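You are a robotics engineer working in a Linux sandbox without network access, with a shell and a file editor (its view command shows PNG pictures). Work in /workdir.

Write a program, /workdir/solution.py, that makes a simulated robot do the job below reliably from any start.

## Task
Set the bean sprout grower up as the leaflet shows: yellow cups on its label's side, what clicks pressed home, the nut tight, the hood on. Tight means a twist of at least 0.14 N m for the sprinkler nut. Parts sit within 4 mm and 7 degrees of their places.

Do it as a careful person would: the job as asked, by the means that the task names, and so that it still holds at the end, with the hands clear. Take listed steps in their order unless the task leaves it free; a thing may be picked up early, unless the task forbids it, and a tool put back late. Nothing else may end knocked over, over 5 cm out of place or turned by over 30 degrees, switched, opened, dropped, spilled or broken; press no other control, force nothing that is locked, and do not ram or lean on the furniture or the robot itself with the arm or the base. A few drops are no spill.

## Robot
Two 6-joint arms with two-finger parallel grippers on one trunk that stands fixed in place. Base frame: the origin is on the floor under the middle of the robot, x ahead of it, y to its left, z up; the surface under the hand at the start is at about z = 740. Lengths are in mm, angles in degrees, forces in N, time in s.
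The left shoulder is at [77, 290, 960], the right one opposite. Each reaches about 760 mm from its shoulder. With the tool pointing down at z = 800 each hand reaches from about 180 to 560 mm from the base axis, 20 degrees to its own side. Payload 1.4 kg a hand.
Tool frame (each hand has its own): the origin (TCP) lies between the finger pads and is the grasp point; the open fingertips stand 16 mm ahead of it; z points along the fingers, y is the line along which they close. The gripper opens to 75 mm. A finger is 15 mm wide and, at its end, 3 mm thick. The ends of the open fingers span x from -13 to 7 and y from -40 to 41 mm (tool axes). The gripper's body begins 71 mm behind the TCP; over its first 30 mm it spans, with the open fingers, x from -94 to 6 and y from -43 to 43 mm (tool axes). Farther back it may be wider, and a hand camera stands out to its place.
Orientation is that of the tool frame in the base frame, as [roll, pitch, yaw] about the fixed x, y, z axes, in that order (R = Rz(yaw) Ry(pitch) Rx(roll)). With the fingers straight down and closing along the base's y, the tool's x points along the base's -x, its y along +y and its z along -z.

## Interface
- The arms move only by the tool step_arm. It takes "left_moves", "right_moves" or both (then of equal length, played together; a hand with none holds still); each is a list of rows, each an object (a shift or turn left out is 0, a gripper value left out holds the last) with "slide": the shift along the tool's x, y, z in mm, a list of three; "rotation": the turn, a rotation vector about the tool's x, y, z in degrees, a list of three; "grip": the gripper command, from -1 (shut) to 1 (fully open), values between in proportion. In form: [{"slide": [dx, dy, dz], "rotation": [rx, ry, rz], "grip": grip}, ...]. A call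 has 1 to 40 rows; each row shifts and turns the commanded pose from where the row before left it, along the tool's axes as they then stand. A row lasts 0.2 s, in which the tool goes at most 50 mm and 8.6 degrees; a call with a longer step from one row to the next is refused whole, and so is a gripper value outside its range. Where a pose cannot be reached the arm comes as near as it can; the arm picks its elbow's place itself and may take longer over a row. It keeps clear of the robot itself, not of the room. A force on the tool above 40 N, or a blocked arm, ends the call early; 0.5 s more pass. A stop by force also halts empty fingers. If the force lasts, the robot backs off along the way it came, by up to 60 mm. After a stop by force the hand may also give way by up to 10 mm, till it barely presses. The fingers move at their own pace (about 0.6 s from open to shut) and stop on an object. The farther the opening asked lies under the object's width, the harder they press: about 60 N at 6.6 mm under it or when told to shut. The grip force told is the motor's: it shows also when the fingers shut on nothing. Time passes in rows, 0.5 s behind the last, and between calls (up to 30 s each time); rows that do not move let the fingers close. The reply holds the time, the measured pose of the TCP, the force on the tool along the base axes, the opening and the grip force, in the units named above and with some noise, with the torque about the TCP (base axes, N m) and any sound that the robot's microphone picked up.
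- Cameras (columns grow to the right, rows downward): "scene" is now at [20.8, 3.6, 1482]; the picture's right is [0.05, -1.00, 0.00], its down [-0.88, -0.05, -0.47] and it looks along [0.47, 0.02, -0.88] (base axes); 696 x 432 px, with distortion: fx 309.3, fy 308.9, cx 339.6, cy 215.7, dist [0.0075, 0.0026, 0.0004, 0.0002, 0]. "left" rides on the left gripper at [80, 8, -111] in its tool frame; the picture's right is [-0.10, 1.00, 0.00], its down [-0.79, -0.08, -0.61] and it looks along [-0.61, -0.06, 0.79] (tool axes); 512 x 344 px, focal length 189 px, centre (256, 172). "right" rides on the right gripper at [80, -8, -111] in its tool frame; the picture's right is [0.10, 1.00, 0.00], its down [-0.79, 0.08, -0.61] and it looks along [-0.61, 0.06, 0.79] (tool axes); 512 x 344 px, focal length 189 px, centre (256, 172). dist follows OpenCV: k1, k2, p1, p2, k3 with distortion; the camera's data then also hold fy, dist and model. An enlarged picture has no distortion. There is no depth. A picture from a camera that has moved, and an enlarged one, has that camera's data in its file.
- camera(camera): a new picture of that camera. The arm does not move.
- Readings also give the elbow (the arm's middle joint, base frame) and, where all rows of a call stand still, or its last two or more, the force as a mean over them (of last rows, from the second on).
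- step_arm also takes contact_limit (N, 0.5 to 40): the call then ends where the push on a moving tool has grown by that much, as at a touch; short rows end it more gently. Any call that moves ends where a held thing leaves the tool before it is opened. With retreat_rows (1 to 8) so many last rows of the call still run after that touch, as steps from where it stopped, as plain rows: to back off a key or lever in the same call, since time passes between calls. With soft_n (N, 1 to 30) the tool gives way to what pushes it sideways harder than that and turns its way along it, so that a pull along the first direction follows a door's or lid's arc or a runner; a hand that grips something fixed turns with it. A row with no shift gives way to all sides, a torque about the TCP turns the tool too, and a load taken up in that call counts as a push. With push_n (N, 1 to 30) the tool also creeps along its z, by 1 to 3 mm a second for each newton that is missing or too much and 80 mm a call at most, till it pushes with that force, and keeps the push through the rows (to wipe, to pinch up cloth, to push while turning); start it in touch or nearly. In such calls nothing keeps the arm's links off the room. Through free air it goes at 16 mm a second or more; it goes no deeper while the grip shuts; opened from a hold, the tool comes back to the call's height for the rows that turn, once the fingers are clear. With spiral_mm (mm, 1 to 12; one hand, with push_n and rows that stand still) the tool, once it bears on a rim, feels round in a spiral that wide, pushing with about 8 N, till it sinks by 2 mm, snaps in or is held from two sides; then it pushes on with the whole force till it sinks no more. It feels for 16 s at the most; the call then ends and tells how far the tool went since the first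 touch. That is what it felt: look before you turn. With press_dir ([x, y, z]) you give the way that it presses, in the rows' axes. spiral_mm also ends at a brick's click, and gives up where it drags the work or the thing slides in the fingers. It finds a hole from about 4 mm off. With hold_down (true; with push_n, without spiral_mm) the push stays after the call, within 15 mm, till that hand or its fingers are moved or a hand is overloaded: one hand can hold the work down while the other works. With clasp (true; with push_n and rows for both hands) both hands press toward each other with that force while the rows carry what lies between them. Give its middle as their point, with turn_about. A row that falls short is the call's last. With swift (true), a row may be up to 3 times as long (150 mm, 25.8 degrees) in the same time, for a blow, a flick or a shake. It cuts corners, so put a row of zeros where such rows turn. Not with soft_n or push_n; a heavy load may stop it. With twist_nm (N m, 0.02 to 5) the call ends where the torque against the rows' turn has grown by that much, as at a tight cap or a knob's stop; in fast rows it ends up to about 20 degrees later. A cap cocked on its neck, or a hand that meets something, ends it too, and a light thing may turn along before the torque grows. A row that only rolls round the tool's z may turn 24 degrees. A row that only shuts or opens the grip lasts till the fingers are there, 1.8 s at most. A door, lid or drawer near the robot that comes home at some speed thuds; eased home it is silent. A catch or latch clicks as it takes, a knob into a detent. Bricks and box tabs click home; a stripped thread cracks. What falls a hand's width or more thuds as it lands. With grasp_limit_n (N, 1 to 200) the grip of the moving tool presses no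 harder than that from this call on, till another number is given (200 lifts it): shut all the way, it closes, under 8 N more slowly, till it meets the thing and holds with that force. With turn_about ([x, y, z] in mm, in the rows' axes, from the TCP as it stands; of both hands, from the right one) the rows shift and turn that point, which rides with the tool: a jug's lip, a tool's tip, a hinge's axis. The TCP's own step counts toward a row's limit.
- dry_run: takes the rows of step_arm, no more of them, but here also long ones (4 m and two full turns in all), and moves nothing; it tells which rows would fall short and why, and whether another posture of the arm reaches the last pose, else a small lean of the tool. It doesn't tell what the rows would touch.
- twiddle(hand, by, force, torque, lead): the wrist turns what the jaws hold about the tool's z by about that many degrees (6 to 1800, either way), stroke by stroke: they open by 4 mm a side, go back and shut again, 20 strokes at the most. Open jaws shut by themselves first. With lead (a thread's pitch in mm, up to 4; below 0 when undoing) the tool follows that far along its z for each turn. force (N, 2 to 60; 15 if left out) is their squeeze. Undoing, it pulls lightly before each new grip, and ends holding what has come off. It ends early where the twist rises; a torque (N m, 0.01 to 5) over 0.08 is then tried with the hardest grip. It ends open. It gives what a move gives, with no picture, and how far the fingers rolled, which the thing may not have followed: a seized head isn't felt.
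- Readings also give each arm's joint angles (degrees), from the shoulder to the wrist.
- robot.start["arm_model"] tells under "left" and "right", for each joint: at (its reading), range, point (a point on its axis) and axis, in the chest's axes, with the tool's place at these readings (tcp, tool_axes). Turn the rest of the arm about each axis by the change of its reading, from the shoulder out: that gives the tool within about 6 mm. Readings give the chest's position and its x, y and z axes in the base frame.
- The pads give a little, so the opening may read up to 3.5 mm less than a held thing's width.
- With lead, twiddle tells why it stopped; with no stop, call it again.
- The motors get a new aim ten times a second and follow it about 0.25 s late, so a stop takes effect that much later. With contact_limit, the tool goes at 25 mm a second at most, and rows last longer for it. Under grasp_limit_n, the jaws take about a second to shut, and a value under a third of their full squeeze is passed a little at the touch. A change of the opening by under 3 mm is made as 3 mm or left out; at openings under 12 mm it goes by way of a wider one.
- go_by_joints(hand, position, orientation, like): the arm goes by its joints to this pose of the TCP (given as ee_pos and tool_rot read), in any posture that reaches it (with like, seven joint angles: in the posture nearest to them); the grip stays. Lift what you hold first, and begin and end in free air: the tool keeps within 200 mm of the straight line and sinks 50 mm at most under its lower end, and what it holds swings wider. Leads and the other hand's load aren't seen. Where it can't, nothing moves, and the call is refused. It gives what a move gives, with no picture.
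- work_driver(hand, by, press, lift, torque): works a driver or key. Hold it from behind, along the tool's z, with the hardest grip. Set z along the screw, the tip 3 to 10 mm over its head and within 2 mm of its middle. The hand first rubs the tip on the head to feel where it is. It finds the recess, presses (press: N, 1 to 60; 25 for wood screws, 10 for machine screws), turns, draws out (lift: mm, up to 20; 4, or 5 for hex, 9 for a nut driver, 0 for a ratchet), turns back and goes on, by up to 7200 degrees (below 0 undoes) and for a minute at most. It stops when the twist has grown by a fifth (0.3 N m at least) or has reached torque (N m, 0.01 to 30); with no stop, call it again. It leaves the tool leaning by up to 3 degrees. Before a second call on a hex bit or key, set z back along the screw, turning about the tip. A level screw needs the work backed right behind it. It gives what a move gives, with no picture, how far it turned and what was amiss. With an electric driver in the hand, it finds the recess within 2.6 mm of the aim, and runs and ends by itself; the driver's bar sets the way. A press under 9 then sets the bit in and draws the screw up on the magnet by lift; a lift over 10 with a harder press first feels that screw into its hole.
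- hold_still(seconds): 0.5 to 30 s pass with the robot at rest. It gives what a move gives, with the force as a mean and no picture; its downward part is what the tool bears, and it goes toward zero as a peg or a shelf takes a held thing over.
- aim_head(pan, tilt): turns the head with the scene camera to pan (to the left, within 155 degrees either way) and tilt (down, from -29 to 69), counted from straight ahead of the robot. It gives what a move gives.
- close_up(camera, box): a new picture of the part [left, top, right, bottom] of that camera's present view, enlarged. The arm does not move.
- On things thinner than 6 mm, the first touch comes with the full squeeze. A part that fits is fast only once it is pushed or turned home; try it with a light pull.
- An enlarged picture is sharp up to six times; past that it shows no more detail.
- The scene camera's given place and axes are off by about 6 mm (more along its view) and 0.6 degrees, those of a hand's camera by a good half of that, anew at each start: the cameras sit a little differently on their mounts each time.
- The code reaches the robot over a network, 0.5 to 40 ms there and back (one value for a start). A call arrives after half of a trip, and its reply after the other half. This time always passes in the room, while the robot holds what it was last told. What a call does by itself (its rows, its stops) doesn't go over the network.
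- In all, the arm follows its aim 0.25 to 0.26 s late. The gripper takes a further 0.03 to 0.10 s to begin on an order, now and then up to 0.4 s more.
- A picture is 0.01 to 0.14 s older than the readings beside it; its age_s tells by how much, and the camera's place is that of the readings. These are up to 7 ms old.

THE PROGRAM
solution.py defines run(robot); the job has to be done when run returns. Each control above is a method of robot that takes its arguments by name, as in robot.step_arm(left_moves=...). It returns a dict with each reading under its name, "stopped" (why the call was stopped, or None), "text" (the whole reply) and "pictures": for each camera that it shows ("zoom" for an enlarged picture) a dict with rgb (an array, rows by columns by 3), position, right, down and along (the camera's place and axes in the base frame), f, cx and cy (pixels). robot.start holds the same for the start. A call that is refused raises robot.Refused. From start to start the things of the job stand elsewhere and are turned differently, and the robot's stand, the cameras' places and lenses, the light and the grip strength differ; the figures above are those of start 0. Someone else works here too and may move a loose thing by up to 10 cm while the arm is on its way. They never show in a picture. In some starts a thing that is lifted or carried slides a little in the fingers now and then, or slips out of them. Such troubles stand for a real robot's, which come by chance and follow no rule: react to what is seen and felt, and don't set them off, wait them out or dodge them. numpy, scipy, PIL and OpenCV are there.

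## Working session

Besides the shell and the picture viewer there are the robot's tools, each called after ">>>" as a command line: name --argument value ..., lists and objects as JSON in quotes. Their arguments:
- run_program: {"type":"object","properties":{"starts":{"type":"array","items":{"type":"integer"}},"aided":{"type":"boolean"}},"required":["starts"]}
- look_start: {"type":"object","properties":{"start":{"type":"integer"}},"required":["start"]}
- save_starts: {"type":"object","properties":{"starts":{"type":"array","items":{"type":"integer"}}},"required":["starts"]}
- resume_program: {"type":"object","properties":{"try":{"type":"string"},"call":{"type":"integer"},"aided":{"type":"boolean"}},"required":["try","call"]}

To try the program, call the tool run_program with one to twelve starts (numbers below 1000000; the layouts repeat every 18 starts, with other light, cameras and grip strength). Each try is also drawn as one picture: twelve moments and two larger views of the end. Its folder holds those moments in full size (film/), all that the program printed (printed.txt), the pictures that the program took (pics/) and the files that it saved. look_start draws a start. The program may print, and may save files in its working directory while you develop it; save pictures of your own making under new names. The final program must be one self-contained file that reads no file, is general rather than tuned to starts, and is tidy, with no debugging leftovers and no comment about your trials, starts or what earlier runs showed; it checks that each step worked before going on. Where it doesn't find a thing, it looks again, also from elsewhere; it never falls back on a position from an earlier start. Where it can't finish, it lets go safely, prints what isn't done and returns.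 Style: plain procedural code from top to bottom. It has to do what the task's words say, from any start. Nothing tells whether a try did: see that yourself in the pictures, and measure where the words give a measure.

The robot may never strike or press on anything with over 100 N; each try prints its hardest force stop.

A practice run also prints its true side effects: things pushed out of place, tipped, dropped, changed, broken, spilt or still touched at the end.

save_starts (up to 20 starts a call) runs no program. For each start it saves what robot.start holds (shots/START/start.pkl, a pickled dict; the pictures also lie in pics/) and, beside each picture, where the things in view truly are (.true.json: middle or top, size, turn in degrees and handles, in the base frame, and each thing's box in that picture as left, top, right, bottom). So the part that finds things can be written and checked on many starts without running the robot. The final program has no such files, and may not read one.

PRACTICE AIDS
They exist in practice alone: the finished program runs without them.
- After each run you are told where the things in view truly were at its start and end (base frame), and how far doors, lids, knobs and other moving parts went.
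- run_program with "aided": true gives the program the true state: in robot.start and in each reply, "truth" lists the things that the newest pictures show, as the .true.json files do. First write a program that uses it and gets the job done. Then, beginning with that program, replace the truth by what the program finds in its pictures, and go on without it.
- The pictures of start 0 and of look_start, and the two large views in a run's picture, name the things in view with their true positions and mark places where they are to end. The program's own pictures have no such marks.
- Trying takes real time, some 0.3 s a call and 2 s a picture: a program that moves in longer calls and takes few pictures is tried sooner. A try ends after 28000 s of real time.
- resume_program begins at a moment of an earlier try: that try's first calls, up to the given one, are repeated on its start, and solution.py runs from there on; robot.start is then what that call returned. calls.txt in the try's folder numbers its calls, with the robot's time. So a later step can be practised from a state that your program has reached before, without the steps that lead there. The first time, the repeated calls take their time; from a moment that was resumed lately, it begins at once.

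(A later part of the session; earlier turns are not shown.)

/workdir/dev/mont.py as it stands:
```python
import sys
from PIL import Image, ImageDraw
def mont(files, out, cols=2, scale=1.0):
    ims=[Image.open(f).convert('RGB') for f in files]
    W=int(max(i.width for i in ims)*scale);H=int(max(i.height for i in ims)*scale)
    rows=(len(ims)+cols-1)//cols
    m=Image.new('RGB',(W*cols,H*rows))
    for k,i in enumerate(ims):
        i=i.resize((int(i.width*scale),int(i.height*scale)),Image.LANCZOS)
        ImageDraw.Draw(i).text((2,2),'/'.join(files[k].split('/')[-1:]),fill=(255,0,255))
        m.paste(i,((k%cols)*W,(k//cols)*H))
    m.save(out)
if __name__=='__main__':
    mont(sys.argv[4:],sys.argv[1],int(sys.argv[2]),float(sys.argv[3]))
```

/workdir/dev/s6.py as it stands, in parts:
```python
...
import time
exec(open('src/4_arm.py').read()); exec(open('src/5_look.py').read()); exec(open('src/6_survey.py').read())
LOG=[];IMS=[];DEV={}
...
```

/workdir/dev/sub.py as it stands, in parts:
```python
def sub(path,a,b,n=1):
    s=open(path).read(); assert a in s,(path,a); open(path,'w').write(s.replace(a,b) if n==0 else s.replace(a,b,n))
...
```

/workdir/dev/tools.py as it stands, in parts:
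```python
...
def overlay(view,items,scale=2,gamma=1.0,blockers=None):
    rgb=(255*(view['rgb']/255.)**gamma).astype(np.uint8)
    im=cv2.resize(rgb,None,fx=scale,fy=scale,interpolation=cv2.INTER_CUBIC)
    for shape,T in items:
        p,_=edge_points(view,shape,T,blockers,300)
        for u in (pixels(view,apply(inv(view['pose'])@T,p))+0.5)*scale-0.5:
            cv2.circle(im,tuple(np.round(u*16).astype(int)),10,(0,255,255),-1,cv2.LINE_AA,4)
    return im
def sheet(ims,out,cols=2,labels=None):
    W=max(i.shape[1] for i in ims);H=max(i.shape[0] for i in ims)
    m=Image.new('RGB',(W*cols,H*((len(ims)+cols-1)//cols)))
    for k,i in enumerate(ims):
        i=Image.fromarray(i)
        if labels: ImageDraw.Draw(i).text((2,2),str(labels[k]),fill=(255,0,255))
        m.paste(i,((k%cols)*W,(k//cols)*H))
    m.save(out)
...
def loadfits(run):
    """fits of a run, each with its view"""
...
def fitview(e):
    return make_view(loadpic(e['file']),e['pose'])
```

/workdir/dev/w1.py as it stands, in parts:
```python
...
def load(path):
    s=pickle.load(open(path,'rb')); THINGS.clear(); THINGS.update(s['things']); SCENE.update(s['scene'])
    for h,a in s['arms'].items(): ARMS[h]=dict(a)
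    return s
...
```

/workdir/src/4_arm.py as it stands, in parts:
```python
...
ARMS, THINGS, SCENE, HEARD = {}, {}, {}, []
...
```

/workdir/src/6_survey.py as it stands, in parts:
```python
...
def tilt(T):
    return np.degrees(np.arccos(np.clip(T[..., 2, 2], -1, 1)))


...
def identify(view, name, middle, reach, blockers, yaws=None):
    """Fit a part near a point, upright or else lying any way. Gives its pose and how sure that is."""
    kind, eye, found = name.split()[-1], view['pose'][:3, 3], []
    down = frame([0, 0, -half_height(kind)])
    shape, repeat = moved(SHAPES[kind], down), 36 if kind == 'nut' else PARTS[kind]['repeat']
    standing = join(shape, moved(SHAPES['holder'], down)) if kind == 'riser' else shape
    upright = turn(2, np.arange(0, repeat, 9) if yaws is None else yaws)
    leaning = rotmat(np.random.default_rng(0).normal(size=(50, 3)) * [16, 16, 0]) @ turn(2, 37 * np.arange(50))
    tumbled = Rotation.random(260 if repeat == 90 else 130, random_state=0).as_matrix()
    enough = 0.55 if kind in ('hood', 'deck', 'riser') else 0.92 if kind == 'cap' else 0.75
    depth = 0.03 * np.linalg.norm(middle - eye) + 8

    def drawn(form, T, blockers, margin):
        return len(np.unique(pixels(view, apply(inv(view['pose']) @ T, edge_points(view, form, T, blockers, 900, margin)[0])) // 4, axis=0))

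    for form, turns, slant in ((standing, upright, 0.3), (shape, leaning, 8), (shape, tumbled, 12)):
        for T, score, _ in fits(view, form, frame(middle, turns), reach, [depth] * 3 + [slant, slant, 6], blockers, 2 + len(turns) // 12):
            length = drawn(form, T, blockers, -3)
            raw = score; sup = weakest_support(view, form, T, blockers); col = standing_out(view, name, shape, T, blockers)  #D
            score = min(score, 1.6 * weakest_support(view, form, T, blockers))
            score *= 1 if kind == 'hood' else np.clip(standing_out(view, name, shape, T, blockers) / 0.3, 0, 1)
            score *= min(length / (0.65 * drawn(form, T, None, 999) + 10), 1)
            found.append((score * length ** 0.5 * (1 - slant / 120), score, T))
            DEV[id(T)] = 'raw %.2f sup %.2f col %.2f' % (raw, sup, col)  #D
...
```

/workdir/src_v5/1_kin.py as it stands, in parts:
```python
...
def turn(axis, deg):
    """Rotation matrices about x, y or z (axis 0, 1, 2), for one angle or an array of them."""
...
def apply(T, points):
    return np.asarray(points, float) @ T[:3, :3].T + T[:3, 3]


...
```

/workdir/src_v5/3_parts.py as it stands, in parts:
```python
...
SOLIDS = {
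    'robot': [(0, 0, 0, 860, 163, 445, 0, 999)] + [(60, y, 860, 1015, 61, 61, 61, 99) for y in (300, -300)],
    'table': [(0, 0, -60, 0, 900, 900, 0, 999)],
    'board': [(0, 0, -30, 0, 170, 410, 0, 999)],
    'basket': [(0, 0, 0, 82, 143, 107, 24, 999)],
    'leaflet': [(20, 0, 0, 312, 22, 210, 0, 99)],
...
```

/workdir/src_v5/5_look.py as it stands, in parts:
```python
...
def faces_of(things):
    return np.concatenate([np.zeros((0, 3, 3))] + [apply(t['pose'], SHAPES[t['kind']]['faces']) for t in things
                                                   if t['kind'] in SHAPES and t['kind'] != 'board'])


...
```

```bash
cd /workdir && cat src/2_vis.py; cat dev/env.py; cat dev/w2.py
```

```text
# ---------------------------------------------------------------- shapes and their edges

def loft(rings, smooth=False):
    """The skin over closed rings of points: its triangles, and its edges with the normals on both sides."""
    A = np.asarray(rings, float)
    B = np.roll(A, -1, 1)
    normal = unit(np.cross(B[1:] - A[:-1], A[1:] - B[:-1]))
    around = np.stack([A[1:-1], B[1:-1], normal[:-1], normal[1:]], 2).reshape(-1, 4, 3)
    along = np.stack([A[:-1], A[1:], np.roll(normal, 1, 1), normal], 2).reshape(-1, 4, 3)
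    edges = np.concatenate([around, along])
    cosine = (edges[:, 2] * edges[:, 3]).sum(1)
    faces = np.concatenate([np.stack(t, 2).reshape(-1, 3, 3) for t in ((A[:-1], B[:-1], B[1:]), (A[:-1], B[1:], A[1:]))])
    faces = faces[np.linalg.norm(np.cross(faces[:, 1] - faces[:, 0], faces[:, 2] - faces[:, 0]), axis=1) > 1e-6]
    keep = cosine < 0.9999
    return dict(faces=faces, edges=edges[keep], sharp=(cosine[keep] < 0.87) & (not smooth))


def ring(r, z, sides=32, at=(0, 0), phase=0):
    a = np.radians(phase + np.arange(sides) * 360 / sides)
    return np.c_[at[0] + r * np.cos(a), at[1] + r * np.sin(a), np.full(sides, z)]


def oblong(x, y, z, at=(0, 0), per_side=1):
    corners = np.array([[x, y, 0], [-x, y, 0], [-x, -y, 0], [x, -y, 0], [x, y, 0]]) + [at[0], at[1], z]
    return np.concatenate([np.linspace(a, b, per_side, endpoint=False) for a, b in zip(corners, corners[1:])])


def rounded(x, y, r, z):
    corners = ((1, 1), (-1, 1), (-1, -1), (1, -1))
    return np.concatenate([ring(r, z, 16, (a * (x - r), b * (y - r)), 90 * k)[:5] for k, (a, b) in enumerate(corners)])


def lathe(profile, smooth=False, **how):
    return loft([ring(r, z, **how) for r, z in profile], smooth)


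def square(profile, at=(0, 0)):
    return loft([oblong(r, r, z, at) for r, z in profile])


def block(x, y, low, high, at=(0, 0)):
    return loft([oblong(0, 0, low, at), oblong(x, y, low, at), oblong(x, y, high, at), oblong(0, 0, high, at)])


def join(*shapes):
    return {key: np.concatenate([s[key] for s in shapes]) for key in ('faces', 'edges', 'sharp')}


def moved(shape, T):
    edges = shape['edges'] @ T[:3, :3].T
    edges[:, :2] += T[:3, 3]
    return dict(faces=apply(T, shape['faces']), edges=edges, sharp=shape['sharp'])


# ---------------------------------------------------------------- fitting shapes to pictures

def make_view(picture, pose=None):
    """A picture with its camera's pose (as told, unless a better one is given)."""
    rgb = picture['rgb']
    if pose is None:
        axes = np.array([picture[k] for k in ('right', 'down', 'along')]).T
        pose = frame(picture['position'], Rotation.from_matrix(axes).as_matrix())
    tone = cv2.GaussianBlur(rgb.astype(np.float32) + 24, (0, 0), 0.8)
    return dict(rgb=rgb, tone=tone, pose=pose, f=picture['f'], size=np.array(rgb.shape[1::-1]),
                centre=np.array([picture['cx'], picture['cy']]) - 0.5)


def pixels(view, points):
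    """Where points, given in the camera's frame, show."""
    return view['centre'] + view['f'] * points[..., :2] / np.maximum(points[..., 2:], 1.0)


def hidden(points, faces, slack=0.6):
    """Which points lie behind the triangles (all in the camera's frame)."""
    a, b, c = faces[:, 0], faces[:, 1], faces[:, 2]
    normal = np.cross(b - a, c - a)
    offset = (normal * a).sum(1)
    rays, corners = (p[..., :2] / np.maximum(p[..., 2:], 1.0) for p in (points, faces))
    aside = (corners.min(1) > rays.max(0, initial=-9)) | (corners.max(1) < rays.min(0, initial=9))
    a, b, c, normal, offset = (v[(offset < 0) & ~aside.any(1)] for v in (a, b, c, normal, offset))
    inside = np.ones((len(points), len(a)), bool)
    for u, v in ((a, b), (b, c), (c, a)):
        inside &= points @ np.cross(u, v).T <= 0
    behind = (points @ normal.T - offset) / np.linalg.norm(normal, axis=1) < -0.05
    reach = 1 - slack / np.linalg.norm(points, axis=1, keepdims=True)
    return (inside & behind & (reach * (points @ normal.T) < offset)).any(1)


def edge_points(view, shape, T, blockers=None, count=400, margin=-3):
    """Points on the edges that the camera sees, and the edges' directions, in the shape's frame."""
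    C = inv(view['pose']) @ T
    edges = shape['edges']
    to_eye = inv(C)[:3, 3] - (edges[:, 0] + edges[:, 1]) / 2
    front = (edges[:, 2:] * to_eye[:, None]).sum(2) > 0
    index = np.flatnonzero((front[:, 0] != front[:, 1]) | (shape['sharp'] & front.any(1)))
    length = np.linalg.norm(edges[index, 1] - edges[index, 0], axis=1) / np.linalg.norm(to_eye[index], axis=1)
    ends = np.cumsum(length)
    at = (np.arange(4 * count) + 0.5) * ends[-1] / (4 * count)
    k = np.searchsorted(ends, at)
    index, share = index[k], 1 - (ends[k] - at) / length[k]
    step = edges[index, 1] - edges[index, 0]
    points = edges[index, 0] + share[:, None] * step
    seen = apply(C, points)
    uv = pixels(view, seen)
    keep = np.flatnonzero((seen[:, 2] > 15) & (uv > -margin).all(1) & (uv < view['size'] + margin).all(1))
    faces = apply(C, shape['faces'])
    if blockers is not None:
        faces = np.concatenate([faces, apply(inv(view['pose']), blockers)])
    shown = []
    for some in (keep[0::4], keep[2::4], keep[1::2]):
        if len(shown) < 0.6 * count:
            shown += list(some[~hidden(seen[some], faces)])
    keep = np.array(shown, int)
    return points[keep], unit(step[keep])


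def edge_normals(view, seen, directions):
    uv = pixels(view, seen)
    tangent = unit(pixels(view, seen + 0.1 * directions) - uv)
    return uv, np.c_[-tangent[:, 1], tangent[:, 0]]


def find_edges(view, uv, normal, span):
    """For each point, the offset (pixels) of the likeliest edge along its normal, and that edge's weight."""
    steps = np.arange(-span - 2, span + 3)
    tangent = np.c_[normal[:, 1], -normal[:, 0]]
    profile = 0
    for side in (-2, 0, 2):
        at = (uv + side * tangent)[:, None] + steps[:, None] * normal[:, None]
        profile = profile + cv2.remap(view['tone'], at.astype(np.float32), None, cv2.INTER_LINEAR,
                                      borderMode=cv2.BORDER_REPLICATE) / 3
    rise = profile[:, 2:] - profile[:, :-2]
    contrast = np.linalg.norm(rise / profile[:, 1:-1], axis=2)[:, 1:-1]
    slope = np.linalg.norm(rise, axis=2)
    before, here, after = slope[:, :-2], slope[:, 1:-1], slope[:, 2:]
    offset = steps[2:-2] + np.clip(0.5 * (after - before) / np.maximum(2 * here - before - after, 1e-6), -0.5, 0.5)
    weight = np.where((here >= before) & (here >= after), contrast ** 2 / (contrast ** 2 + 0.07 ** 2), 0)
    if span <= 4:
        # an edge in the picture belongs to the nearest of the shape's edges that run side by side
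        apart = uv - uv[:, None]
        across, lengthwise = (apart * normal[:, None]).sum(2), (apart * tangent[:, None]).sum(2)
        beside = (np.abs(normal @ normal.T) > 0.97) & (np.abs(lengthwise) < 12)
        beside &= np.abs(across) > 1.2 + 0.1 * np.abs(lengthwise)
        low = np.where(beside & (across < 0), across, -99).max(1, keepdims=True)
        high = np.where(beside & (across > 0), across, 99).min(1, keepdims=True)
        weight = weight * (offset > low / 2) * (offset < high / 2)
    best = (weight * np.exp(-(offset / span) ** 2)).argmax(1)[:, None]
    return np.take_along_axis(offset, best, 1)[:, 0], np.take_along_axis(weight, best, 1)[:, 0]


def refine(views, shape, T, doubt, blockers=None, spans=(10, 7, 5, 3, 2, 2), prior=None, count=400):
    """Pull the pose T onto the edges in the views. doubt: its spread along and about its own axes.

    Gives the pose, the share of the edges that were found, and the pose's information matrix."""
    prior = T if prior is None else prior
    stiff = np.diag(1 / np.asarray(doubt, float) ** 2)
    for n, span in enumerate(spans):
        if n % 2 == 0:
            samples = [edge_points(v, shape, T, blockers, count) for v in views]
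        rows, offsets, weights = [], [], []
        for view, (points, directions) in zip(views, samples):
            if len(points) < 5:
                continue
            C = inv(view['pose']) @ T
            seen = apply(C, points)
            uv, normal = edge_normals(view, seen, directions @ C[:3, :3].T)
            offset, weight = find_edges(view, uv, normal, span)
            pull = view['f'] / seen[:, 2:] * np.c_[normal, -(normal * seen[:, :2]).sum(1) / seen[:, 2]] @ C[:3, :3]
            rows.append(np.c_[pull, np.radians(np.cross(points, pull))])
            offsets.append(offset)
            weights.append(weight)
        if not rows:
            return T, 0.0, stiff
        J, offset, weight = np.concatenate(rows), np.concatenate(offsets), np.concatenate(weights)
        D = inv(T) @ prior
        back = np.r_[D[:3, 3], rotvec(D[:3, :3])]
        step = np.zeros(6)
        for width in (0.7 * span, 0.4 * span, 0.3 * span):
            w = 0.3 * weight / (1 + ((offset - J @ step) / width) ** 2) ** 2
            info = J.T @ (w[:, None] * J)
            step = np.linalg.solve(info + stiff, J.T @ (w * offset) + stiff @ back)
        T = T @ frame(step[:3], rotmat(step[3:]))
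    return T, float(np.mean(weight * np.exp(-((offset - J @ step) / 1.2) ** 2))), info


def weakest_support(view, shape, T, blockers):
    """The share of a shape's edges that is found, among those that run in the least supported direction."""
    points, directions = edge_points(view, shape, T, blockers, 300)
    if len(points) < 5:
        return 0.0
    C = inv(view['pose']) @ T
    uv, normal = edge_normals(view, apply(C, points), directions @ C[:3, :3].T)
    offset, weight = find_edges(view, uv, normal, 2)
    facing = (normal @ ring(1, 0, 16)[:8, :2].T) ** 4
    return ((weight * np.exp(-(offset / 1.5) ** 2)) @ facing / (facing.sum(0) + 1)).min()


def edge_maps(view, blur):
    """Per direction, how near each pixel is to an edge of that direction."""
    if ('maps', blur) not in view:
        gx, gy = (cv2.Sobel(np.log(view['tone']), cv2.CV_32F, d, 1 - d) / 4 for d in (1, 0))
        xx, yy, xy = (gx * gx).sum(2), (gy * gy).sum(2), (gx * gy).sum(2)
        power = xx + yy
        angle = np.arctan2(2 * xy, xx - yy)
        strength = power / (power + 0.09 ** 2) * np.hypot(2 * xy, xx - yy) / (power + 1e-9)
        maps = []
        for k in range(12):
            m = (strength * np.maximum(np.cos(angle - k * np.pi / 6), 0) ** 4).astype(np.float32)
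            m = cv2.dilate(m, np.ones((blur, blur), np.uint8))
            m = cv2.GaussianBlur(m, (0, 0), 0.5 * blur) - 0.7 * cv2.blur(m, (8 * blur + 1, 8 * blur + 1))
            maps.append(np.pad(m, 1, constant_values=0.1))
        view['maps', blur] = np.array(maps)
    return view['maps', blur]


def slide(view, shape, T, reach, blur=4, blockers=None, count=120):
    """Slide the shape across the line of sight, by up to reach mm, to where its edges fit best."""
    C = inv(view['pose']) @ T
    scale = view['f'] / max(C[2, 3], 40.0)
    radius = min(reach * scale, 260)
    points, directions = edge_points(view, shape, T, blockers, count, margin=0.3 * radius)
    if len(points) < 5:
        return T, 0.0
    seen = apply(C, points)
    uv, normal = edge_normals(view, seen, directions @ C[:3, :3].T)
    kind = np.round(np.arctan2(normal[:, 1], normal[:, 0]) * 12 / np.pi).astype(int) % 12
    line = np.arange(-(radius // blur), radius // blur + 1) * blur
    shifts = np.stack(np.meshgrid(line, line), -1).reshape(-1, 2)
    shifts = shifts[np.linalg.norm(shifts, axis=1) <= radius]
    depth = np.median(seen[:, 2])
    at = np.clip(uv + shifts[:, None] * (depth / seen[:, 2:]) + 1.5, 0, view['size'] + 1).astype(int)
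    score = edge_maps(view, blur)[kind, at[..., 1], at[..., 0]].mean(1)
    best = score.argmax()
    return shifted(T, view['pose'][:3, :2] @ shifts[best] * depth / view['f']), float(score[best])


def fits(view, shape, guesses, reach, doubt, blockers=None, keep=3, blur=4):
    """The fits that start from the likeliest of the guesses."""
    found = sorted((slide(view, shape, T, reach, blur, blockers) for T in guesses), key=lambda r: -r[1])
    return [refine([view], shape, T, doubt, blockers, (2 * blur, 2 * blur, 6, 4, 3, 3, 2, 2), count=250) for T, _ in found[:keep]]


def locate(view, shape, guesses, reach, doubt, blockers=None, keep=3, blur=4):
    """The best of these fits and of the one from the first guess as it stands."""
    unmoved = refine([view], shape, guesses[0], doubt, blockers, (8, 6, 4, 3, 3, 2, 2), count=250)
    return max(fits(view, shape, guesses, reach, doubt, blockers, keep, blur) + [unmoved], key=lambda r: r[1])


import sys
for f in ('src/1_kin.py','src/2_vis.py','src/3_parts.py','dev/tools.py'):
    s=open('/workdir/'+f).read()
    if f.endswith('2_vis.py'): s=s.replace("    return points[keep], unit(step[keep])","    view['dbg']=index[keep],share[keep]\n    return points[keep], unit(step[keep])")
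    exec(s)
exec(open('/workdir/dev/env.py').read())
for f in ('4_arm','5_look','6_survey'): exec(open('/workdir/src/%s.py'%f).read())
DEV={};IMS=[]
def show(tag,view,items,blockers,score,*more):
    print('      ',tag,'%.2f'%score,*more); IMS.append(overlay(view,items,1,0.8,blockers)[100:330,200:500])
for run,n,true in (('044_start56',16,(190,109,762)),('044_start57',17,(191,-84,762)),('040_start20',None,(190,109,762)),('040_start21',None,(191,-84,762))):
    run='runs/'+run; s=pickle.load(open(sorted(glob.glob(run+'/state_*drain_cap.pkl'))[0],'rb'))
    v=make_view(loadpic([f for f in sorted(glob.glob(run+'/pics/*_scene.png')) if '000_' not in f][0]),s['scene']['pose']); F=inv(find_body(v))
    THINGS.clear(); add('robot',frame()); add('table',frame([500,0,TABLE])); add('board',F@s['things']['board']['pose'])
    E=loadfits(run); E=list(E.values()) if isinstance(E,dict) else E; e=min([e for e in E if e['tag']=='weight' and e['call']<60],key=lambda e:np.linalg.norm(e['T'][:2,3]-true[:2]))
    view=fitview(e); view['pose']=F@view['pose']; view['grey']=s['scene']['lens']['grey']
    bl=np.concatenate([faces_of(THINGS.values()),SHAPES['robot']['faces']+[3,0,0]])
    T,sc=identify(view,'weight',np.array(true)+[4,2,0.],8+.4*45,bl); print(run,apply(T,[0,0,15.5]),true,sc)
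sheet(IMS,'/tmp/a.png',4)
```

```bash
cd /workdir && sed -n 228,340p runs/047_start77/trace.txt | cut -c1-200; cat dev/tools.py | head -80
```

```text
[178 253s] miss [-2.07 -0.98  0.06]
[179 255s] width 52.5
[181 256s] v086 load 0.76 [-0.24  0.14  0.84] [ 0.09  0.18 -0.12] [0.09 0.11 0.16 1.01 0.14 1.4 ] 52.5 16.3
[181 256s] travel left [517.01  43.59 865.3 ] len 532 lack 0.0
[182 261s] LAG [  2.92  21.98 103.87  30.5   -5.16 -15.84] [-23.29  52.84  59.31  52.02 -26.95 -50.95] ['t: 261.0', 'stopped in row 14 (left hand): the held thing left the tool; the commanded pose is 
[182 261s] REPLY step_arm stopped in row 14 (left hand): the held thing left the tool; the commanded pose is now the measured one []
[183 262s] TROUBLE the left arm was stopped: stopped in row 14 (left hand): the held thing left the tool; the commanded pose is now the measured one
[183 262s] ===== far left cup
[184 263s] travel left [ 230.  480. 1020.] len 329 lack 0.0
[189 268s] v087 retank 0.47 [0.88 0.6  0.04] 0.027607866768652893
[190 268s] v088 scenetank 0.49 [ 0.55 -0.17 -0.66] [ 0.02 -0.06 -0.06]
[190 268s] v089 placed 0.17 [-0.1  -3.97 -0.21] [0.21 0.58 0.01]
[193 268s] v090 cup 0.79 [ 306.56 -246.65  748.97] tilt 0 depth -16.9 raw 0.79 sup 0.74 col 0.95
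[194 268s] v091 cup 0.33 [364.64 402.63 764.66] tilt 55 depth 22.5 raw 0.33 sup 0.33 col 0.82
[194 268s] search ['green cup'] left [350. 330. 950.] 135.8906264162041 49.06999999999999 261.53999999999996
[195 274s] travel left [350. 330. 950.] len 203 lack 0.0
[198 278s] v092 cup 0.36 [364.13 407.59 768.75] tilt 75 depth 12.0 raw 0.36 sup 0.34 col 0.78
[198 278s] search ['green cup'] right [ 350. -220.  950.] -114.58607502078561 30.689999999999998 213.45139999999998
[198 278s] travel left [ 230.  480. 1020.] len 216 lack 0.0
[200 284s] travel right [ 350. -220.  950.] len 294 lack 0.0
[202 288s] search ['green cup'] right [ 350. -110.  950.] -96.76399614866817 20.5896 183.3752
[202 288s] travel right [ 350. -110.  950.] len 111 lack 0.0
[204 290s] search ['green cup'] right [270.   0. 950.] -74.97534804544182 10.845215999999999 163.197392
[204 290s] travel right [270.   0. 950.] len 139 lack 0.0
[206 292s] search ['green cup'] right [ 430. -220.  950.] -117.80793253056972 6.68094144 152.56908032
[206 292s] travel right [ 430. -220.  950.] len 270 lack 0.0
[209 295s] v093 cup 0.00 [366.76 441.75 739.9 ] tilt 0 depth 6.4 raw 0.00 sup 0.00 col 0.00
[210 295s] v094 cup 0.00 [371.99 510.68 739.87] tilt 0 depth 6.4 raw 0.00 sup 0.00 col 0.00
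[211 295s] v095 cup 0.75 [ 304.16 -254.8   748.98] tilt 0 depth -1.5 raw 0.75 sup 0.74 col 0.89
[211 295s] search ['green cup'] right [ 350. -110.  950.] 163.23600385133187 4.8644973888 146.0217577088
[211 295s] travel right [ 350. -110.  950.] len 138 lack 0.0
[213 308s] stock missing ['green cup'] tank [480, 1, 774] 0; hood [480, -220, 814] 0; deck [479, 1, 804] 0; yellow cup [306, -158, 777] 0; yellow cup' [440, 468, 767] 0; cross [310, -355, 754] 0; rise
[213 308s] grip left green cup lean 40 yaw 0 275 cost 89 43 33
[213 308s] grip right green cup lean 30 yaw 105 35 cost 55 27 25
[213 308s] plan right green cup cost 55 lean 30 [ 306.56 -246.65  748.97]
[213 308s] travel right [ 286.32 -260.45  832.57] len 201 lack 0.0
[215 312s] v096 sight 0.83 [ 5.61 -3.15  0.78] [-0.37 -0.14 -0.66] [3.93 4.14 3.64 1.14 1.1  2.06]
[215 312s] chi 3.1
[216 314s] miss [5.07 1.06 1.15]
[217 316s] miss [-3.68 -1.87 -2.39]
[218 316s] v097 near 0.82 [-1.31 -0.07  0.25] [-3.25 -3.47 -8.22]
[219 317s] miss [-1.32 -0.71  0.35]
[220 319s] width 53.5
[222 321s] v098 load 0.80 [ 0.57  0.01 -0.03] [0.48 0.07 0.7 ] [0.09 0.06 0.15 0.77 0.12 1.3 ] 53.5 16.0
[222 321s] travel right [516.8   39.74 863.98] len 588 lack 0.0
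[224 328s] v099 load 0.79 [ 0.02  0.01 -0.01] [ 0.02  0.04 -0.05] [0.12 0.09 0.18 0.9  0.14 1.56] 53.5 16.1
[225 328s] v100 sight 0.65 [ 0.79 -0.2   0.48] [ 0.63  0.47 -0.1 ] [3.48 3.19 3.05 0.54 0.58 0.77]
[225 328s] chi 3.1
[227 330s] v101 sight 0.63 [ 1.36 -0.34 -0.25] [ 0.63 -0.11  0.02] [2.58 2.52 2.46 0.47 0.49 0.72]
[227 330s] chi 2.2
[228 330s] v102 load 0.82 [-0.03 -0.02  0.03] [ 0.4  -0.01  0.68] [0.12 0.1  0.2  0.94 0.14 1.61] 53.5 16.2
[228 330s] v103 base 0.65 [ 0.01 -0.24  0.32] [-0.07  0.13  0.06] [0.12 0.09 0.1  0.05 0.06 0.11]
[228 330s] line [ 1.7  -1.35] gap 1.3
[229 333s] line [ 1.34 -0.45] gap 1.7
[230 335s] line [-0.17 -0.63] gap 2.2
[231 336s] lowered [-0.57 -1.78  0.43] [-1.02 -1.35 -0.87] F [-2.2, -1.7, 0.6] w 53.5
[233 339s] press 3 [514.58  39.76 829.21]
[234 340s] eased [-0.26 -0.79  1.91] [-0.95 -1.24 -1.02] F [-0.8, 0.2, -0.2] w 53.5
[235 340s] v104 sight 0.59 [-0.48 -0.47  0.33] [0.13 0.18 0.15] [2.52 2.47 2.43 0.46 0.48 0.71]
[235 340s] chi 0.4
[236 340s] v105 load 0.80 [-0.08 -0.01 -0.1 ] [ 0.01 -1.13  0.17] [0.14 0.1  0.2  0.98 0.17 1.7 ] 53.5 6.8
[236 340s] v106 base 0.67 [-0.27 -0.42  0.75] [-0.14 -0.07 -0.04] [0.1  0.07 0.07 0.05 0.05 0.09]
[236 340s] centre [-0.63  0.68  1.52] 39.2 40.1
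[240 345s] v107 sight 0.66 [-1.06  1.84  1.28] [ 0.03 -0.19  0.12] [2.67 2.61 2.45 0.46 0.48 0.71]
[240 345s] chi 1.4
[240 345s] v108 placed 0.85 [ 1.2   0.63 -0.47] [-0.21 -0.07 -0.24]
[240 345s] checkpoint far left cup
[240 345s] ===== far right cup
[244 349s] travel right [ 230. -480. 1020.] len 627 lack 0.0
[247 356s] v109 retank 0.46 [ 0.07  0.05 -0.09] -0.0310343553563922
[250 356s] v110 cup 0.27 [380.74 423.48 746.21] tilt 10 depth 3.7 raw 0.27 sup 0.19 col 0.86
[250 356s] search ['green cup'] left [350. 330. 950.] 135.8906264162041 49.06999999999999 255.89999999999998
[251 362s] travel left [350. 330. 950.] len 192 lack 0.0
[254 365s] v111 cup 0.40 [364.06 407.47 768.68] tilt 75 depth 12.0 raw 0.40 sup 0.40 col 0.78
[254 365s] search ['green cup'] right [ 430. -220.  950.] -117.80793253056972 27.15 207.8114
[254 365s] travel left [ 230.  480. 1020.] len 215 lack 0.0
[256 371s] travel right [ 430. -220.  950.] len 336 lack 0.0
[259 375s] v112 cup 0.00 [365.08 405.15 748.76] tilt 0 depth -2.5 raw 0.00 sup 0.00 col 0.00
[260 375s] v113 cup 0.00 [375.43 483.24 739.74] tilt 0 depth 6.5 raw 0.00 sup 0.00 col 0.00
[260 375s] search ['green cup'] right [ 430. -220.  950.] 142.1920674694303 15.3498 181.2044
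[260 375s] travel right [ 430. -220.  950.] len 5 lack 0.0
[262 385s] search ['green cup'] right [270.   0. 950.] -74.97534804544182 9.767999999999999 166.161596
[262 385s] travel right [270.   0. 950.] len 270 lack 0.0
[264 391s] search ['green cup'] right [ 350. -110.  950.] -96.76399614866817 6.580452 156.58895599999997
[264 391s] travel right [ 350. -110.  950.] len 135 lack 0.0
[266 393s] search ['green cup'] right [ 350. -440.  950.] 104.19916566979707 5.914199999999998 150.14011304
[266 393s] travel right [ 350. -440.  950.] len 329 lack 0.0
[268 400s] stock missing ['green cup'] tank [480, 1, 774] 0; hood [480, -220, 814] 0; deck [479, 1, 804] 0; yellow cup [306, -158, 777] 0; yellow cup' [440, 468, 767] 0; cross [310, -355, 754] 0; rise
[268 400s] TROUBLE no green cup is found
[268 400s] ===== far right cup
[272 403s] travel right [ 230. -480. 1020.] len 145 lack 0.0
[275 407s] v114 retank 0.46 [ 0.01  0.01 -0.1 ] 0.022463120536277963
[278 407s] v115 cup 0.29 [388.79 431.71 739.95] tilt 0 depth -0.7 raw 0.29 sup 0.20 col 0.79
[278 407s] search ['green cup'] left [350. 330. 950.] 135.8906264162041 49.06999999999999 255.89999999999998
[279 414s] travel left [350. 330. 950.] len 194 lack 0.0
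[282 416s] v116 cup 0.38 [364.27 407.89 768.29] tilt 74 depth 11.5 raw 0.38 sup 0.37 col 0.78
[282 416s] search ['green cup'] right [ 430. -220.  950.] -117.80793253056972 27.15 207.8114
[282 416s] travel left [ 230.  480. 1020.] len 215 lack 0.0
[284 422s] travel right [ 430. -220.  950.] len 336 lack 0.0
[287 426s] v117 cup 0.00 [363.49 405.66 748.77] tilt 0 depth -2.5 raw 0.00 sup 0.00 col 0.00
[288 426s] v118 cup 0.00 [371.05 488.4  739.75] tilt 0 depth 6.5 raw 0.00 sup 0.00 col 0.00
[288 426s] search ['green cup'] right [ 430. -220.  950.] 142.1920674694303 15.3498 181.2044
[288 426s] travel right [ 430. -220.  950.] len 3 lack 0.0
[290 436s] search ['green cup'] right [270.   0. 950.] -74.97534804544182 9.767999999999999 166.161596
[290 436s] travel right [270.   0. 950.] len 270 lack 0.0
[292 442s] search ['green cup'] right [ 350. -110.  950.] -96.76399614866817 6.580452 156.58895599999997
[292 442s] travel right [ 350. -110.  950.] len 135 lack 0.0
[294 445s] search ['green cup'] right [ 350. -440.  950.] 104.19916566979707 5.914199999999998 150.14011304
[294 445s] travel right [ 350. -440.  950.] len 331 lack 0.0
[296 451s] stock missing ['green cup'] tank [480, 1, 774] 0; hood [480, -220, 814] 0; deck [479, 1, 804] 0; yellow cup [306, -158, 777] 0; yellow cup' [440, 468, 767] 0; cross [310, -355, 754] 0; rise
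[296 451s] TROUBLE no green cup is found
[296 451s] ===== far right cup
[300 455s] travel right [ 230. -480. 1020.] len 146 lack 0.0
import json,glob,pickle,os,sys
from PIL import Image, ImageDraw
np.set_printoptions(precision=2,suppress=True,linewidth=200)
def loadpic(path):
    d=json.load(open(path[:-4]+'.json')); d['rgb']=np.array(Image.open(path).convert('RGB')); return d
def loadlog(run):
    L=pickle.load(open(run+'/log.pkl','rb'))
    files=sorted(f for f in glob.glob(run+'/pics/*.png') if not os.path.basename(f).startswith('000'))
    files.sort(key=lambda f:int(os.path.basename(f).split('_')[0]))
    ent=[e for e in L if e['name'] in('camera','close_up')]
    assert len(ent)==len(files),(len(ent),len(files))
    for e,f in zip(ent,files): e['file']=f
    return L,ent
def overlay(view,items,scale=2,gamma=1.0,blockers=None):
    rgb=(255*(view['rgb']/255.)**gamma).astype(np.uint8)
    im=cv2.resize(rgb,None,fx=scale,fy=scale,interpolation=cv2.INTER_CUBIC)
    for shape,T in items:
        p,_=edge_points(view,shape,T,blockers,300)
        for u in (pixels(view,apply(inv(view['pose'])@T,p))+0.5)*scale-0.5:
            cv2.circle(im,tuple(np.round(u*16).astype(int)),10,(0,255,255),-1,cv2.LINE_AA,4)
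    return im
def sheet(ims,out,cols=2,labels=None):
    W=max(i.shape[1] for i in ims);H=max(i.shape[0] for i in ims)
    m=Image.new('RGB',(W*cols,H*((len(ims)+cols-1)//cols)))
    for k,i in enumerate(ims):
        i=Image.fromarray(i)
        if labels: ImageDraw.Draw(i).text((2,2),str(labels[k]),fill=(255,0,255))
        m.paste(i,((k%cols)*W,(k//cols)*H))
    m.save(out)
def ray_z(view,uv,z,T=np.eye(4)):
    C=inv(T)@view['pose']; d=C[:3,:3]@np.r_[(np.array(uv)-view['centre'])/view['f'],1]
    return C[:3,3]+d*(z-C[2,3])/d[2]
def fit_dims(build,par,free,views,Ts,doubt,rounds=(6,5,4,3,3,2,2),blockers=None):
    par=dict(par)
    for span in rounds:
        S=build(**par);rows=[];off=[];wt=[]
        dS=[build(**{**par,k:par[k]+0.01}) for k in free]
        for i,v in enumerate(views):
            p,d=edge_points(v,S,Ts[i],blockers[i] if blockers else None,700);ix,sh=v['dbg']
            C=inv(v['pose'])@Ts[i];seen=apply(C,p);uv,n=edge_normals(v,seen,d@C[:3,:3].T)
            o,w=find_edges(v,uv,n,span)
            pull=v['f']/seen[:,2:]*np.c_[n,-(n*seen[:,:2]).sum(1)/seen[:,2]]@C[:3,:3]
            J=np.zeros((len(p),len(free)+6*len(views)))
            for k,s in enumerate(dS):
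                e=s['edges'][ix];J[:,k]=((e[:,0]+sh[:,None]*(e[:,1]-e[:,0])-p)/0.01*pull).sum(1)
            J[:,len(free)+6*i:len(free)+6*i+6]=np.c_[pull,np.radians(np.cross(p,pull))]
            rows.append(J);off.append(o);wt.append(w)
        J=np.concatenate(rows);o=np.concatenate(off);w0=np.concatenate(wt)
        P=np.diag(1/np.r_[np.full(len(free),1.5),np.tile(doubt,len(views))]**2);x=np.zeros(J.shape[1])
        for width in (.7*span,.4*span,.3*span):
            w=0.3*w0/(1+((o-J@x)/width)**2)**2;H=J.T@(w[:,None]*J)+P;x=np.linalg.solve(H,J.T@(w*o))
        for k,n in enumerate(free): par[n]+=x[k]
        for i in range(len(views)):
            s=x[len(free)+6*i:][:6];Ts[i]=Ts[i]@frame(s[:3],rotmat(s[3:]))
    sd=np.sqrt(np.diag(np.linalg.inv(H)))
    print(' '.join('%s=%.2f(%.2f)'%(n,par[n],sd[k]) for k,n in enumerate(free)),'score %.2f'%np.mean(w0*np.exp(-((o-J@x)/1.2)**2)))
    return par,Ts
CAM={h:frame([80,8*s,-111],Rotation.from_matrix([[-.0975*s,-.787,-.6092],[.9952,-.077*s,-.0597*s],[0,-.6122,.7907]]).as_matrix()) for h,s in SIDE.items()}
def fit_shared(build,par,free,views,group,Ts,doubt,rounds=(6,5,4,3,3,2,2),blockers=None,extra=None,sd0=1.5,priors=None,count=500):
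    """views[i] sees the shape build(**par,**extra[i]) at Ts[group[i]]"""
    par=dict(par);G=len(Ts);priors=priors or [T.copy() for T in Ts]
    for span in rounds:
        cache={};H=np.zeros((len(free)+6*G,)*2);data=[]
        for i,v in enumerate(views):
            ex=extra[i] if extra else {};key=str(ex);g=group[i]
            if key not in cache: cache[key]=build(**par,**ex),[build(**{**par,k:par[k]+0.002},**ex) for k in free]
            S,dS=cache[key]
            p,d=edge_points(v,S,Ts[g],blockers[i] if blockers else None,count);ix,sh=v['dbg']
            if len(p)<5: continue
            C=inv(v['pose'])@Ts[g];seen=apply(C,p);uv,n=edge_normals(v,seen,d@C[:3,:3].T)
            o,w=find_edges(v,uv,n,span)
            pull=v['f']/seen[:,2:]*np.c_[n,-(n*seen[:,:2]).sum(1)/seen[:,2]]@C[:3,:3]
            J=np.zeros((len(p),len(free)+6))
            for k,s in enumerate(dS):
                if len(s['edges'])!=len(S['edges']): continue
                e=s['edges'][ix];J[:,k]=((e[:,0]+sh[:,None]*(e[:,1]-e[:,0])-p)/0.002*pull).sum(1)
            J[:,len(free):]=np.c_[pull,np.radians(np.cross(p,pull))]
            data.append((np.r_[np.arange(len(free)),len(free)+6*g+np.arange(6)],J,o,w))
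        P=np.diag(1/np.r_[np.full(len(free),sd0),np.tile(doubt,G)]**2);x=np.zeros(len(P))
        back=np.r_[np.zeros(len(free)),np.concatenate([np.r_[(inv(T)@Q)[:3,3],rotvec((inv(T)@Q)[:3,:3])] for T,Q in zip(Ts,priors)])]
```

```bash
cd /workdir && python3 dev/mont.py /tmp/a.png 2 1.3 runs/047_start77/v091_cup.jpg runs/047_start77/v092_cup.jpg runs/047_start77/v110_cup.jpg runs/047_start77/v086_load.jpg; sed -n 80,140p dev/tools.py
```

```text
        back=np.r_[np.zeros(len(free)),np.concatenate([np.r_[(inv(T)@Q)[:3,3],rotvec((inv(T)@Q)[:3,:3])] for T,Q in zip(Ts,priors)])]
        for width in (.7*span,.4*span,.3*span):
            H=P.copy();b=P@back
            for ix,J,o,w0 in data:
                w=0.3*w0/(1+((o-J@x[ix])/width)**2)**2;H[np.ix_(ix,ix)]+=J.T@(w[:,None]*J);b[ix]+=J.T@(w*o)
            x=np.linalg.solve(H,b)
        for k,n in enumerate(free): par[n]+=x[k]
        for g in range(G):
            s=x[len(free)+6*g:][:6];Ts[g]=Ts[g]@frame(s[:3],rotmat(s[3:]))
    sd=np.sqrt(np.diag(np.linalg.inv(H)))
    sc=[np.mean(w0*np.exp(-((o-J@x[ix])/1.2)**2)) for ix,J,o,w0 in data]
    print(' '.join('%s=%.2f(%.2f)'%(n,par[n],sd[k]) for k,n in enumerate(free)),'score %.2f min %.2f'%(np.mean(sc),min(sc)))
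    return par,Ts
def loadfits(run):
    """fits of a run, each with its view"""
    F=[];f=open(run+'/fits.pkl','rb')
    while True:
        try: F.append(pickle.load(f))
        except EOFError: break
    calls=[int(l.split()[0]) for l in open(run+'/calls.txt') if l.split() and l.split()[-1]=='close_up']
    files=sorted(glob.glob(run+'/pics/*_zoom.png'),key=lambda f:int(os.path.basename(f).split('_')[0]))
    m=dict(zip(calls[::-1],files[::-1]))
    for e in F:
        c=max(k for k in m if k<=e['call']); e['file']=m[c]
    return {e['n']:e for e in F}
def fitview(e):
    return make_view(loadpic(e['file']),e['pose'])
```

View /tmp/a.png

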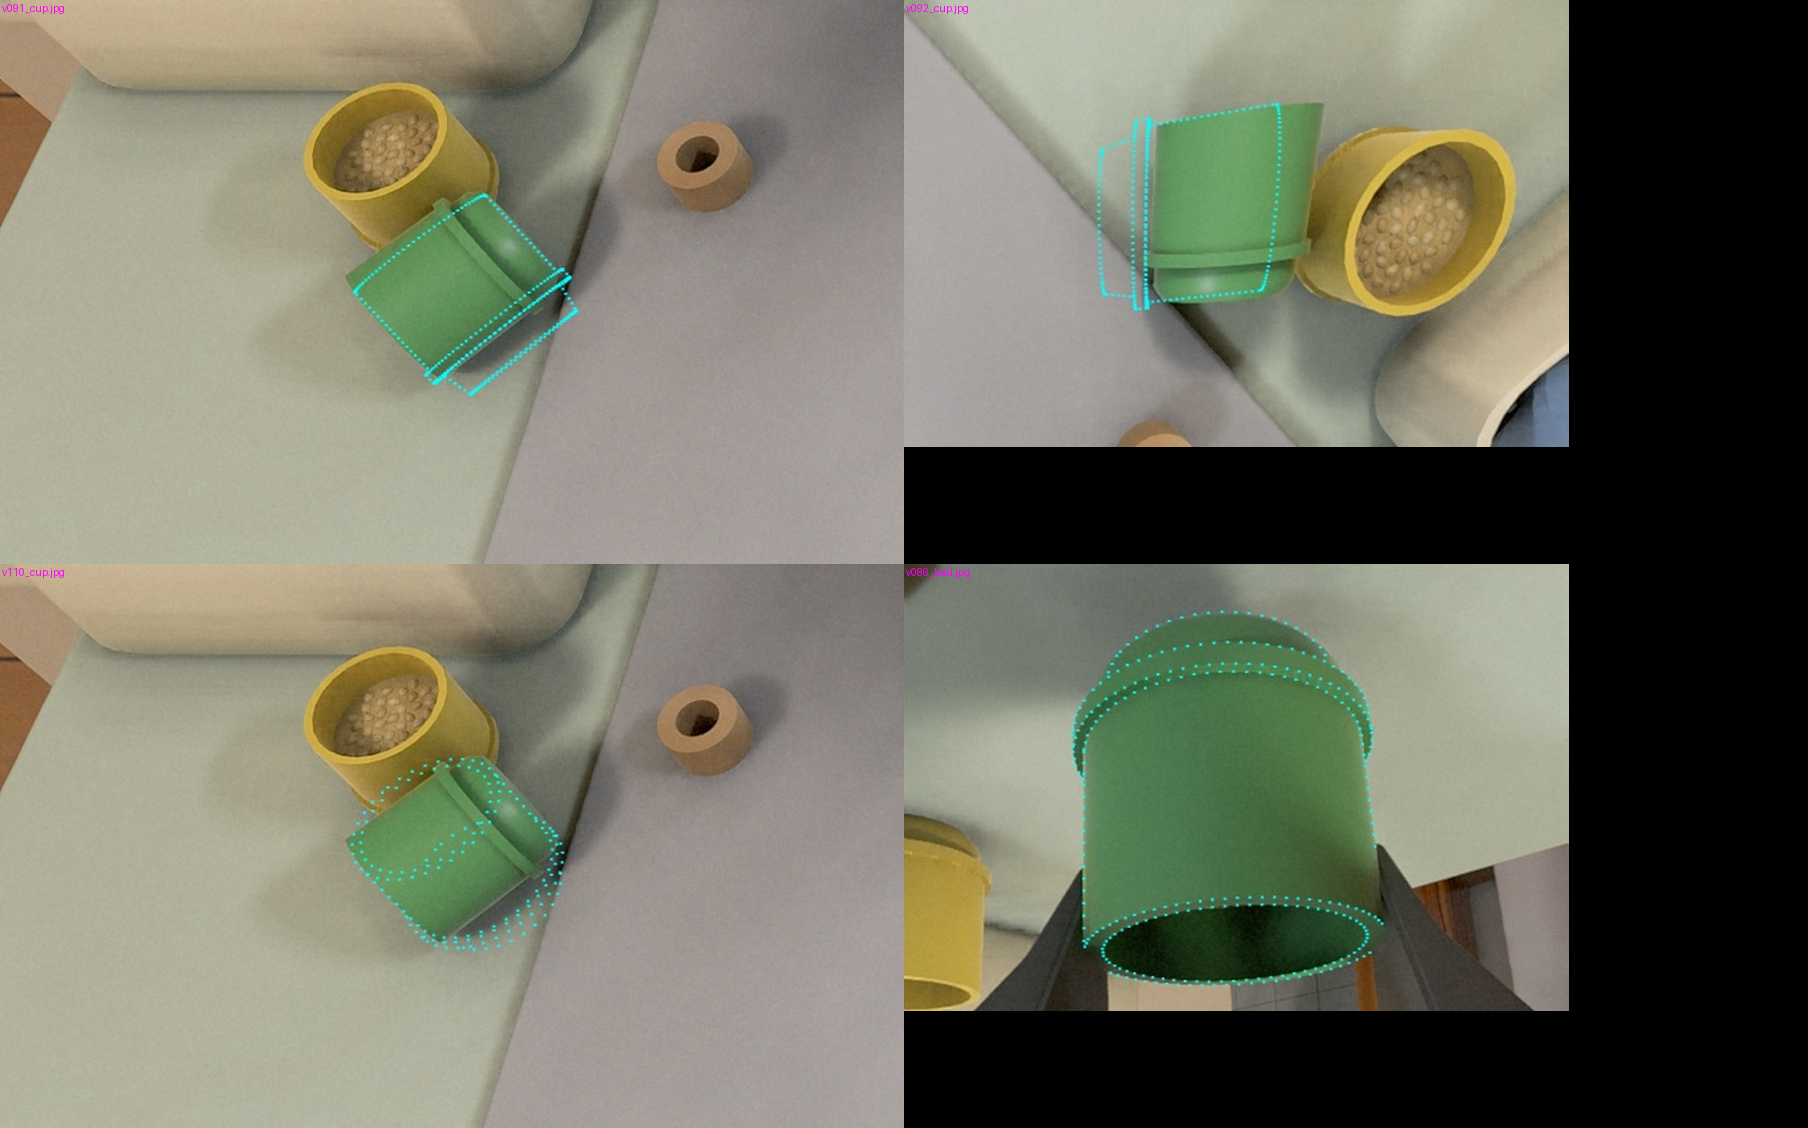

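```bash
cd /workdir && cat > dev/w3.py <<'EOF'
exec(open('/workdir/dev/env.py').read())
for f in ('4_arm','5_look','6_survey'): exec(open('/workdir/src/%s.py'%f).read())
import time
DEV={};IMS=[]
def show(tag,view,items,blockers,score,*more):
    print('      ',tag,'%.2f'%score,*more); IMS.append(overlay(view,items,1,0.8,blockers))
run='runs/047_start77'
s=pickle.load(open(run+'/state_0240_far_left_cup.pkl','rb')); THINGS.update(s['things'])
for t in THINGS.values(): t['solids']=SOLIDS[t['kind']]
E=loadfits(run)
for n in (91,92,110,111,115,116):
    e=E[n]; view=fitview(e); view['grey']=s['scene']['lens']['grey']
    bl=faces_of(THINGS.values())
    t0=time.time()
    T,sc=identify(view,'green cup',apply(e['T'],[0,0,27])+[0,0,0.],8+.4*68,bl); print(n,apply(T,[0,0,27.5]),tilt(T),sc,time.time()-t0)
sheet(IMS,'/tmp/a.png',3)
EOF
python3 dev/w3.py
cat > /tmp/p.py <<'EOF'
exec(open('/workdir/dev/sub.py').read())
sub('src/6_survey.py',"""    tumbled = Rotation.random(260 if repeat == 90 else 130, random_state=0).as_matrix()
""","""    lying = (turn(2, np.arange(0, 360, 9))[:, None] @ turn(1, [120 if kind == 'weight' else 90]) @ turn(2, [0, 18] if kind == 'nut' else [0])).reshape(-1, 3, 3)
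    tumbled = Rotation.random(260 if repeat == 90 else 130, random_state=0).as_matrix()
""")
sub('src/6_survey.py',"(shape, leaning, 8), (shape, tumbled, 12)","(shape, leaning, 8), (shape, lying, 8), (shape, tumbled, 12)")
EOF
python3 /tmp/p.py; python3 dev/w3.py
```

```text
       cup 0.35 [431.92 431.95 766.99] tilt 86 depth 32.6 raw 0.35 sup 0.29 col 0.39
91 [416.25 454.47 768.82] 86.17657949517788 0.34886596752637394 3.280409574508667
       cup 0.36 [364.1  407.58 768.38] tilt 75 depth 12.5 raw 0.36 sup 0.34 col 0.78
92 [381.75 427.47 775.4 ] 75.21281379572069 0.36267533436325217 3.3720579147338867
       cup 0.27 [380.75 423.47 746.25] tilt 10 depth 4.2 raw 0.27 sup 0.19 col 0.86
110 [383.97 427.3  773.29] 10.461797231709602 0.26691844677049653 3.1022021770477295
       cup 0.30 [369.2  415.19 762.29] tilt 61 depth 11.0 raw 0.30 sup 0.30 col 0.82
111 [386.1  432.27 775.67] 60.888260977539886 0.30423750555135726 3.132349729537964
       cup 0.29 [388.75 431.7  739.98] tilt 0 depth -0.2 raw 0.29 sup 0.20 col 0.79
115 [388.75 431.7  767.48] 0.0 0.2890728143138751 3.055828332901001
       cup 0.38 [364.25 407.91 768.43] tilt 74 depth 11.5 raw 0.38 sup 0.36 col 0.78
116 [381.92 427.61 775.9 ] 74.22601514241003 0.37617082236528276 3.035112142562866
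       cup 0.40 [412.94 417.19 767.38] tilt 89 depth 25.6 raw 0.40 sup 0.40 col 0.91
91 [391.3  434.16 767.92] 88.88776966311059 0.39773335959344563 3.953667163848877
       cup 0.71 [415.76 421.93 769.25] tilt 92 depth -3.0 raw 0.71 sup 0.61 col 0.95
92 [396.12 441.15 768.19] 92.22383859135567 0.706302841353601 3.76609206199646
       cup 0.68 [412.15 415.02 771.5 ] tilt 94 depth -21.0 raw 0.68 sup 0.69 col 0.97
110 [392.64 434.29 769.38] 94.41534529894633 0.6788135001930572 3.883390188217163
       cup 0.73 [415.91 421.82 769.47] tilt 92 depth -3.0 raw 0.73 sup 0.59 col 0.95
111 [396.26 441.03 768.35] 92.33864710508855 0.7275269082563258 3.827315092086792
       cup 0.68 [412.32 415.2  771.12] tilt 94 depth -20.4 raw 0.68 sup 0.69 col 0.97
115 [392.82 434.49 769.02] 94.39094531580622 0.6841791023801654 3.947587013244629
       cup 0.71 [415.79 421.9  769.16] tilt 92 depth -3.0 raw 0.71 sup 0.60 col 0.93
116 [396.16 441.13 768.06] 92.29981267883818 0.7061180372757168 3.7238693237304688
```

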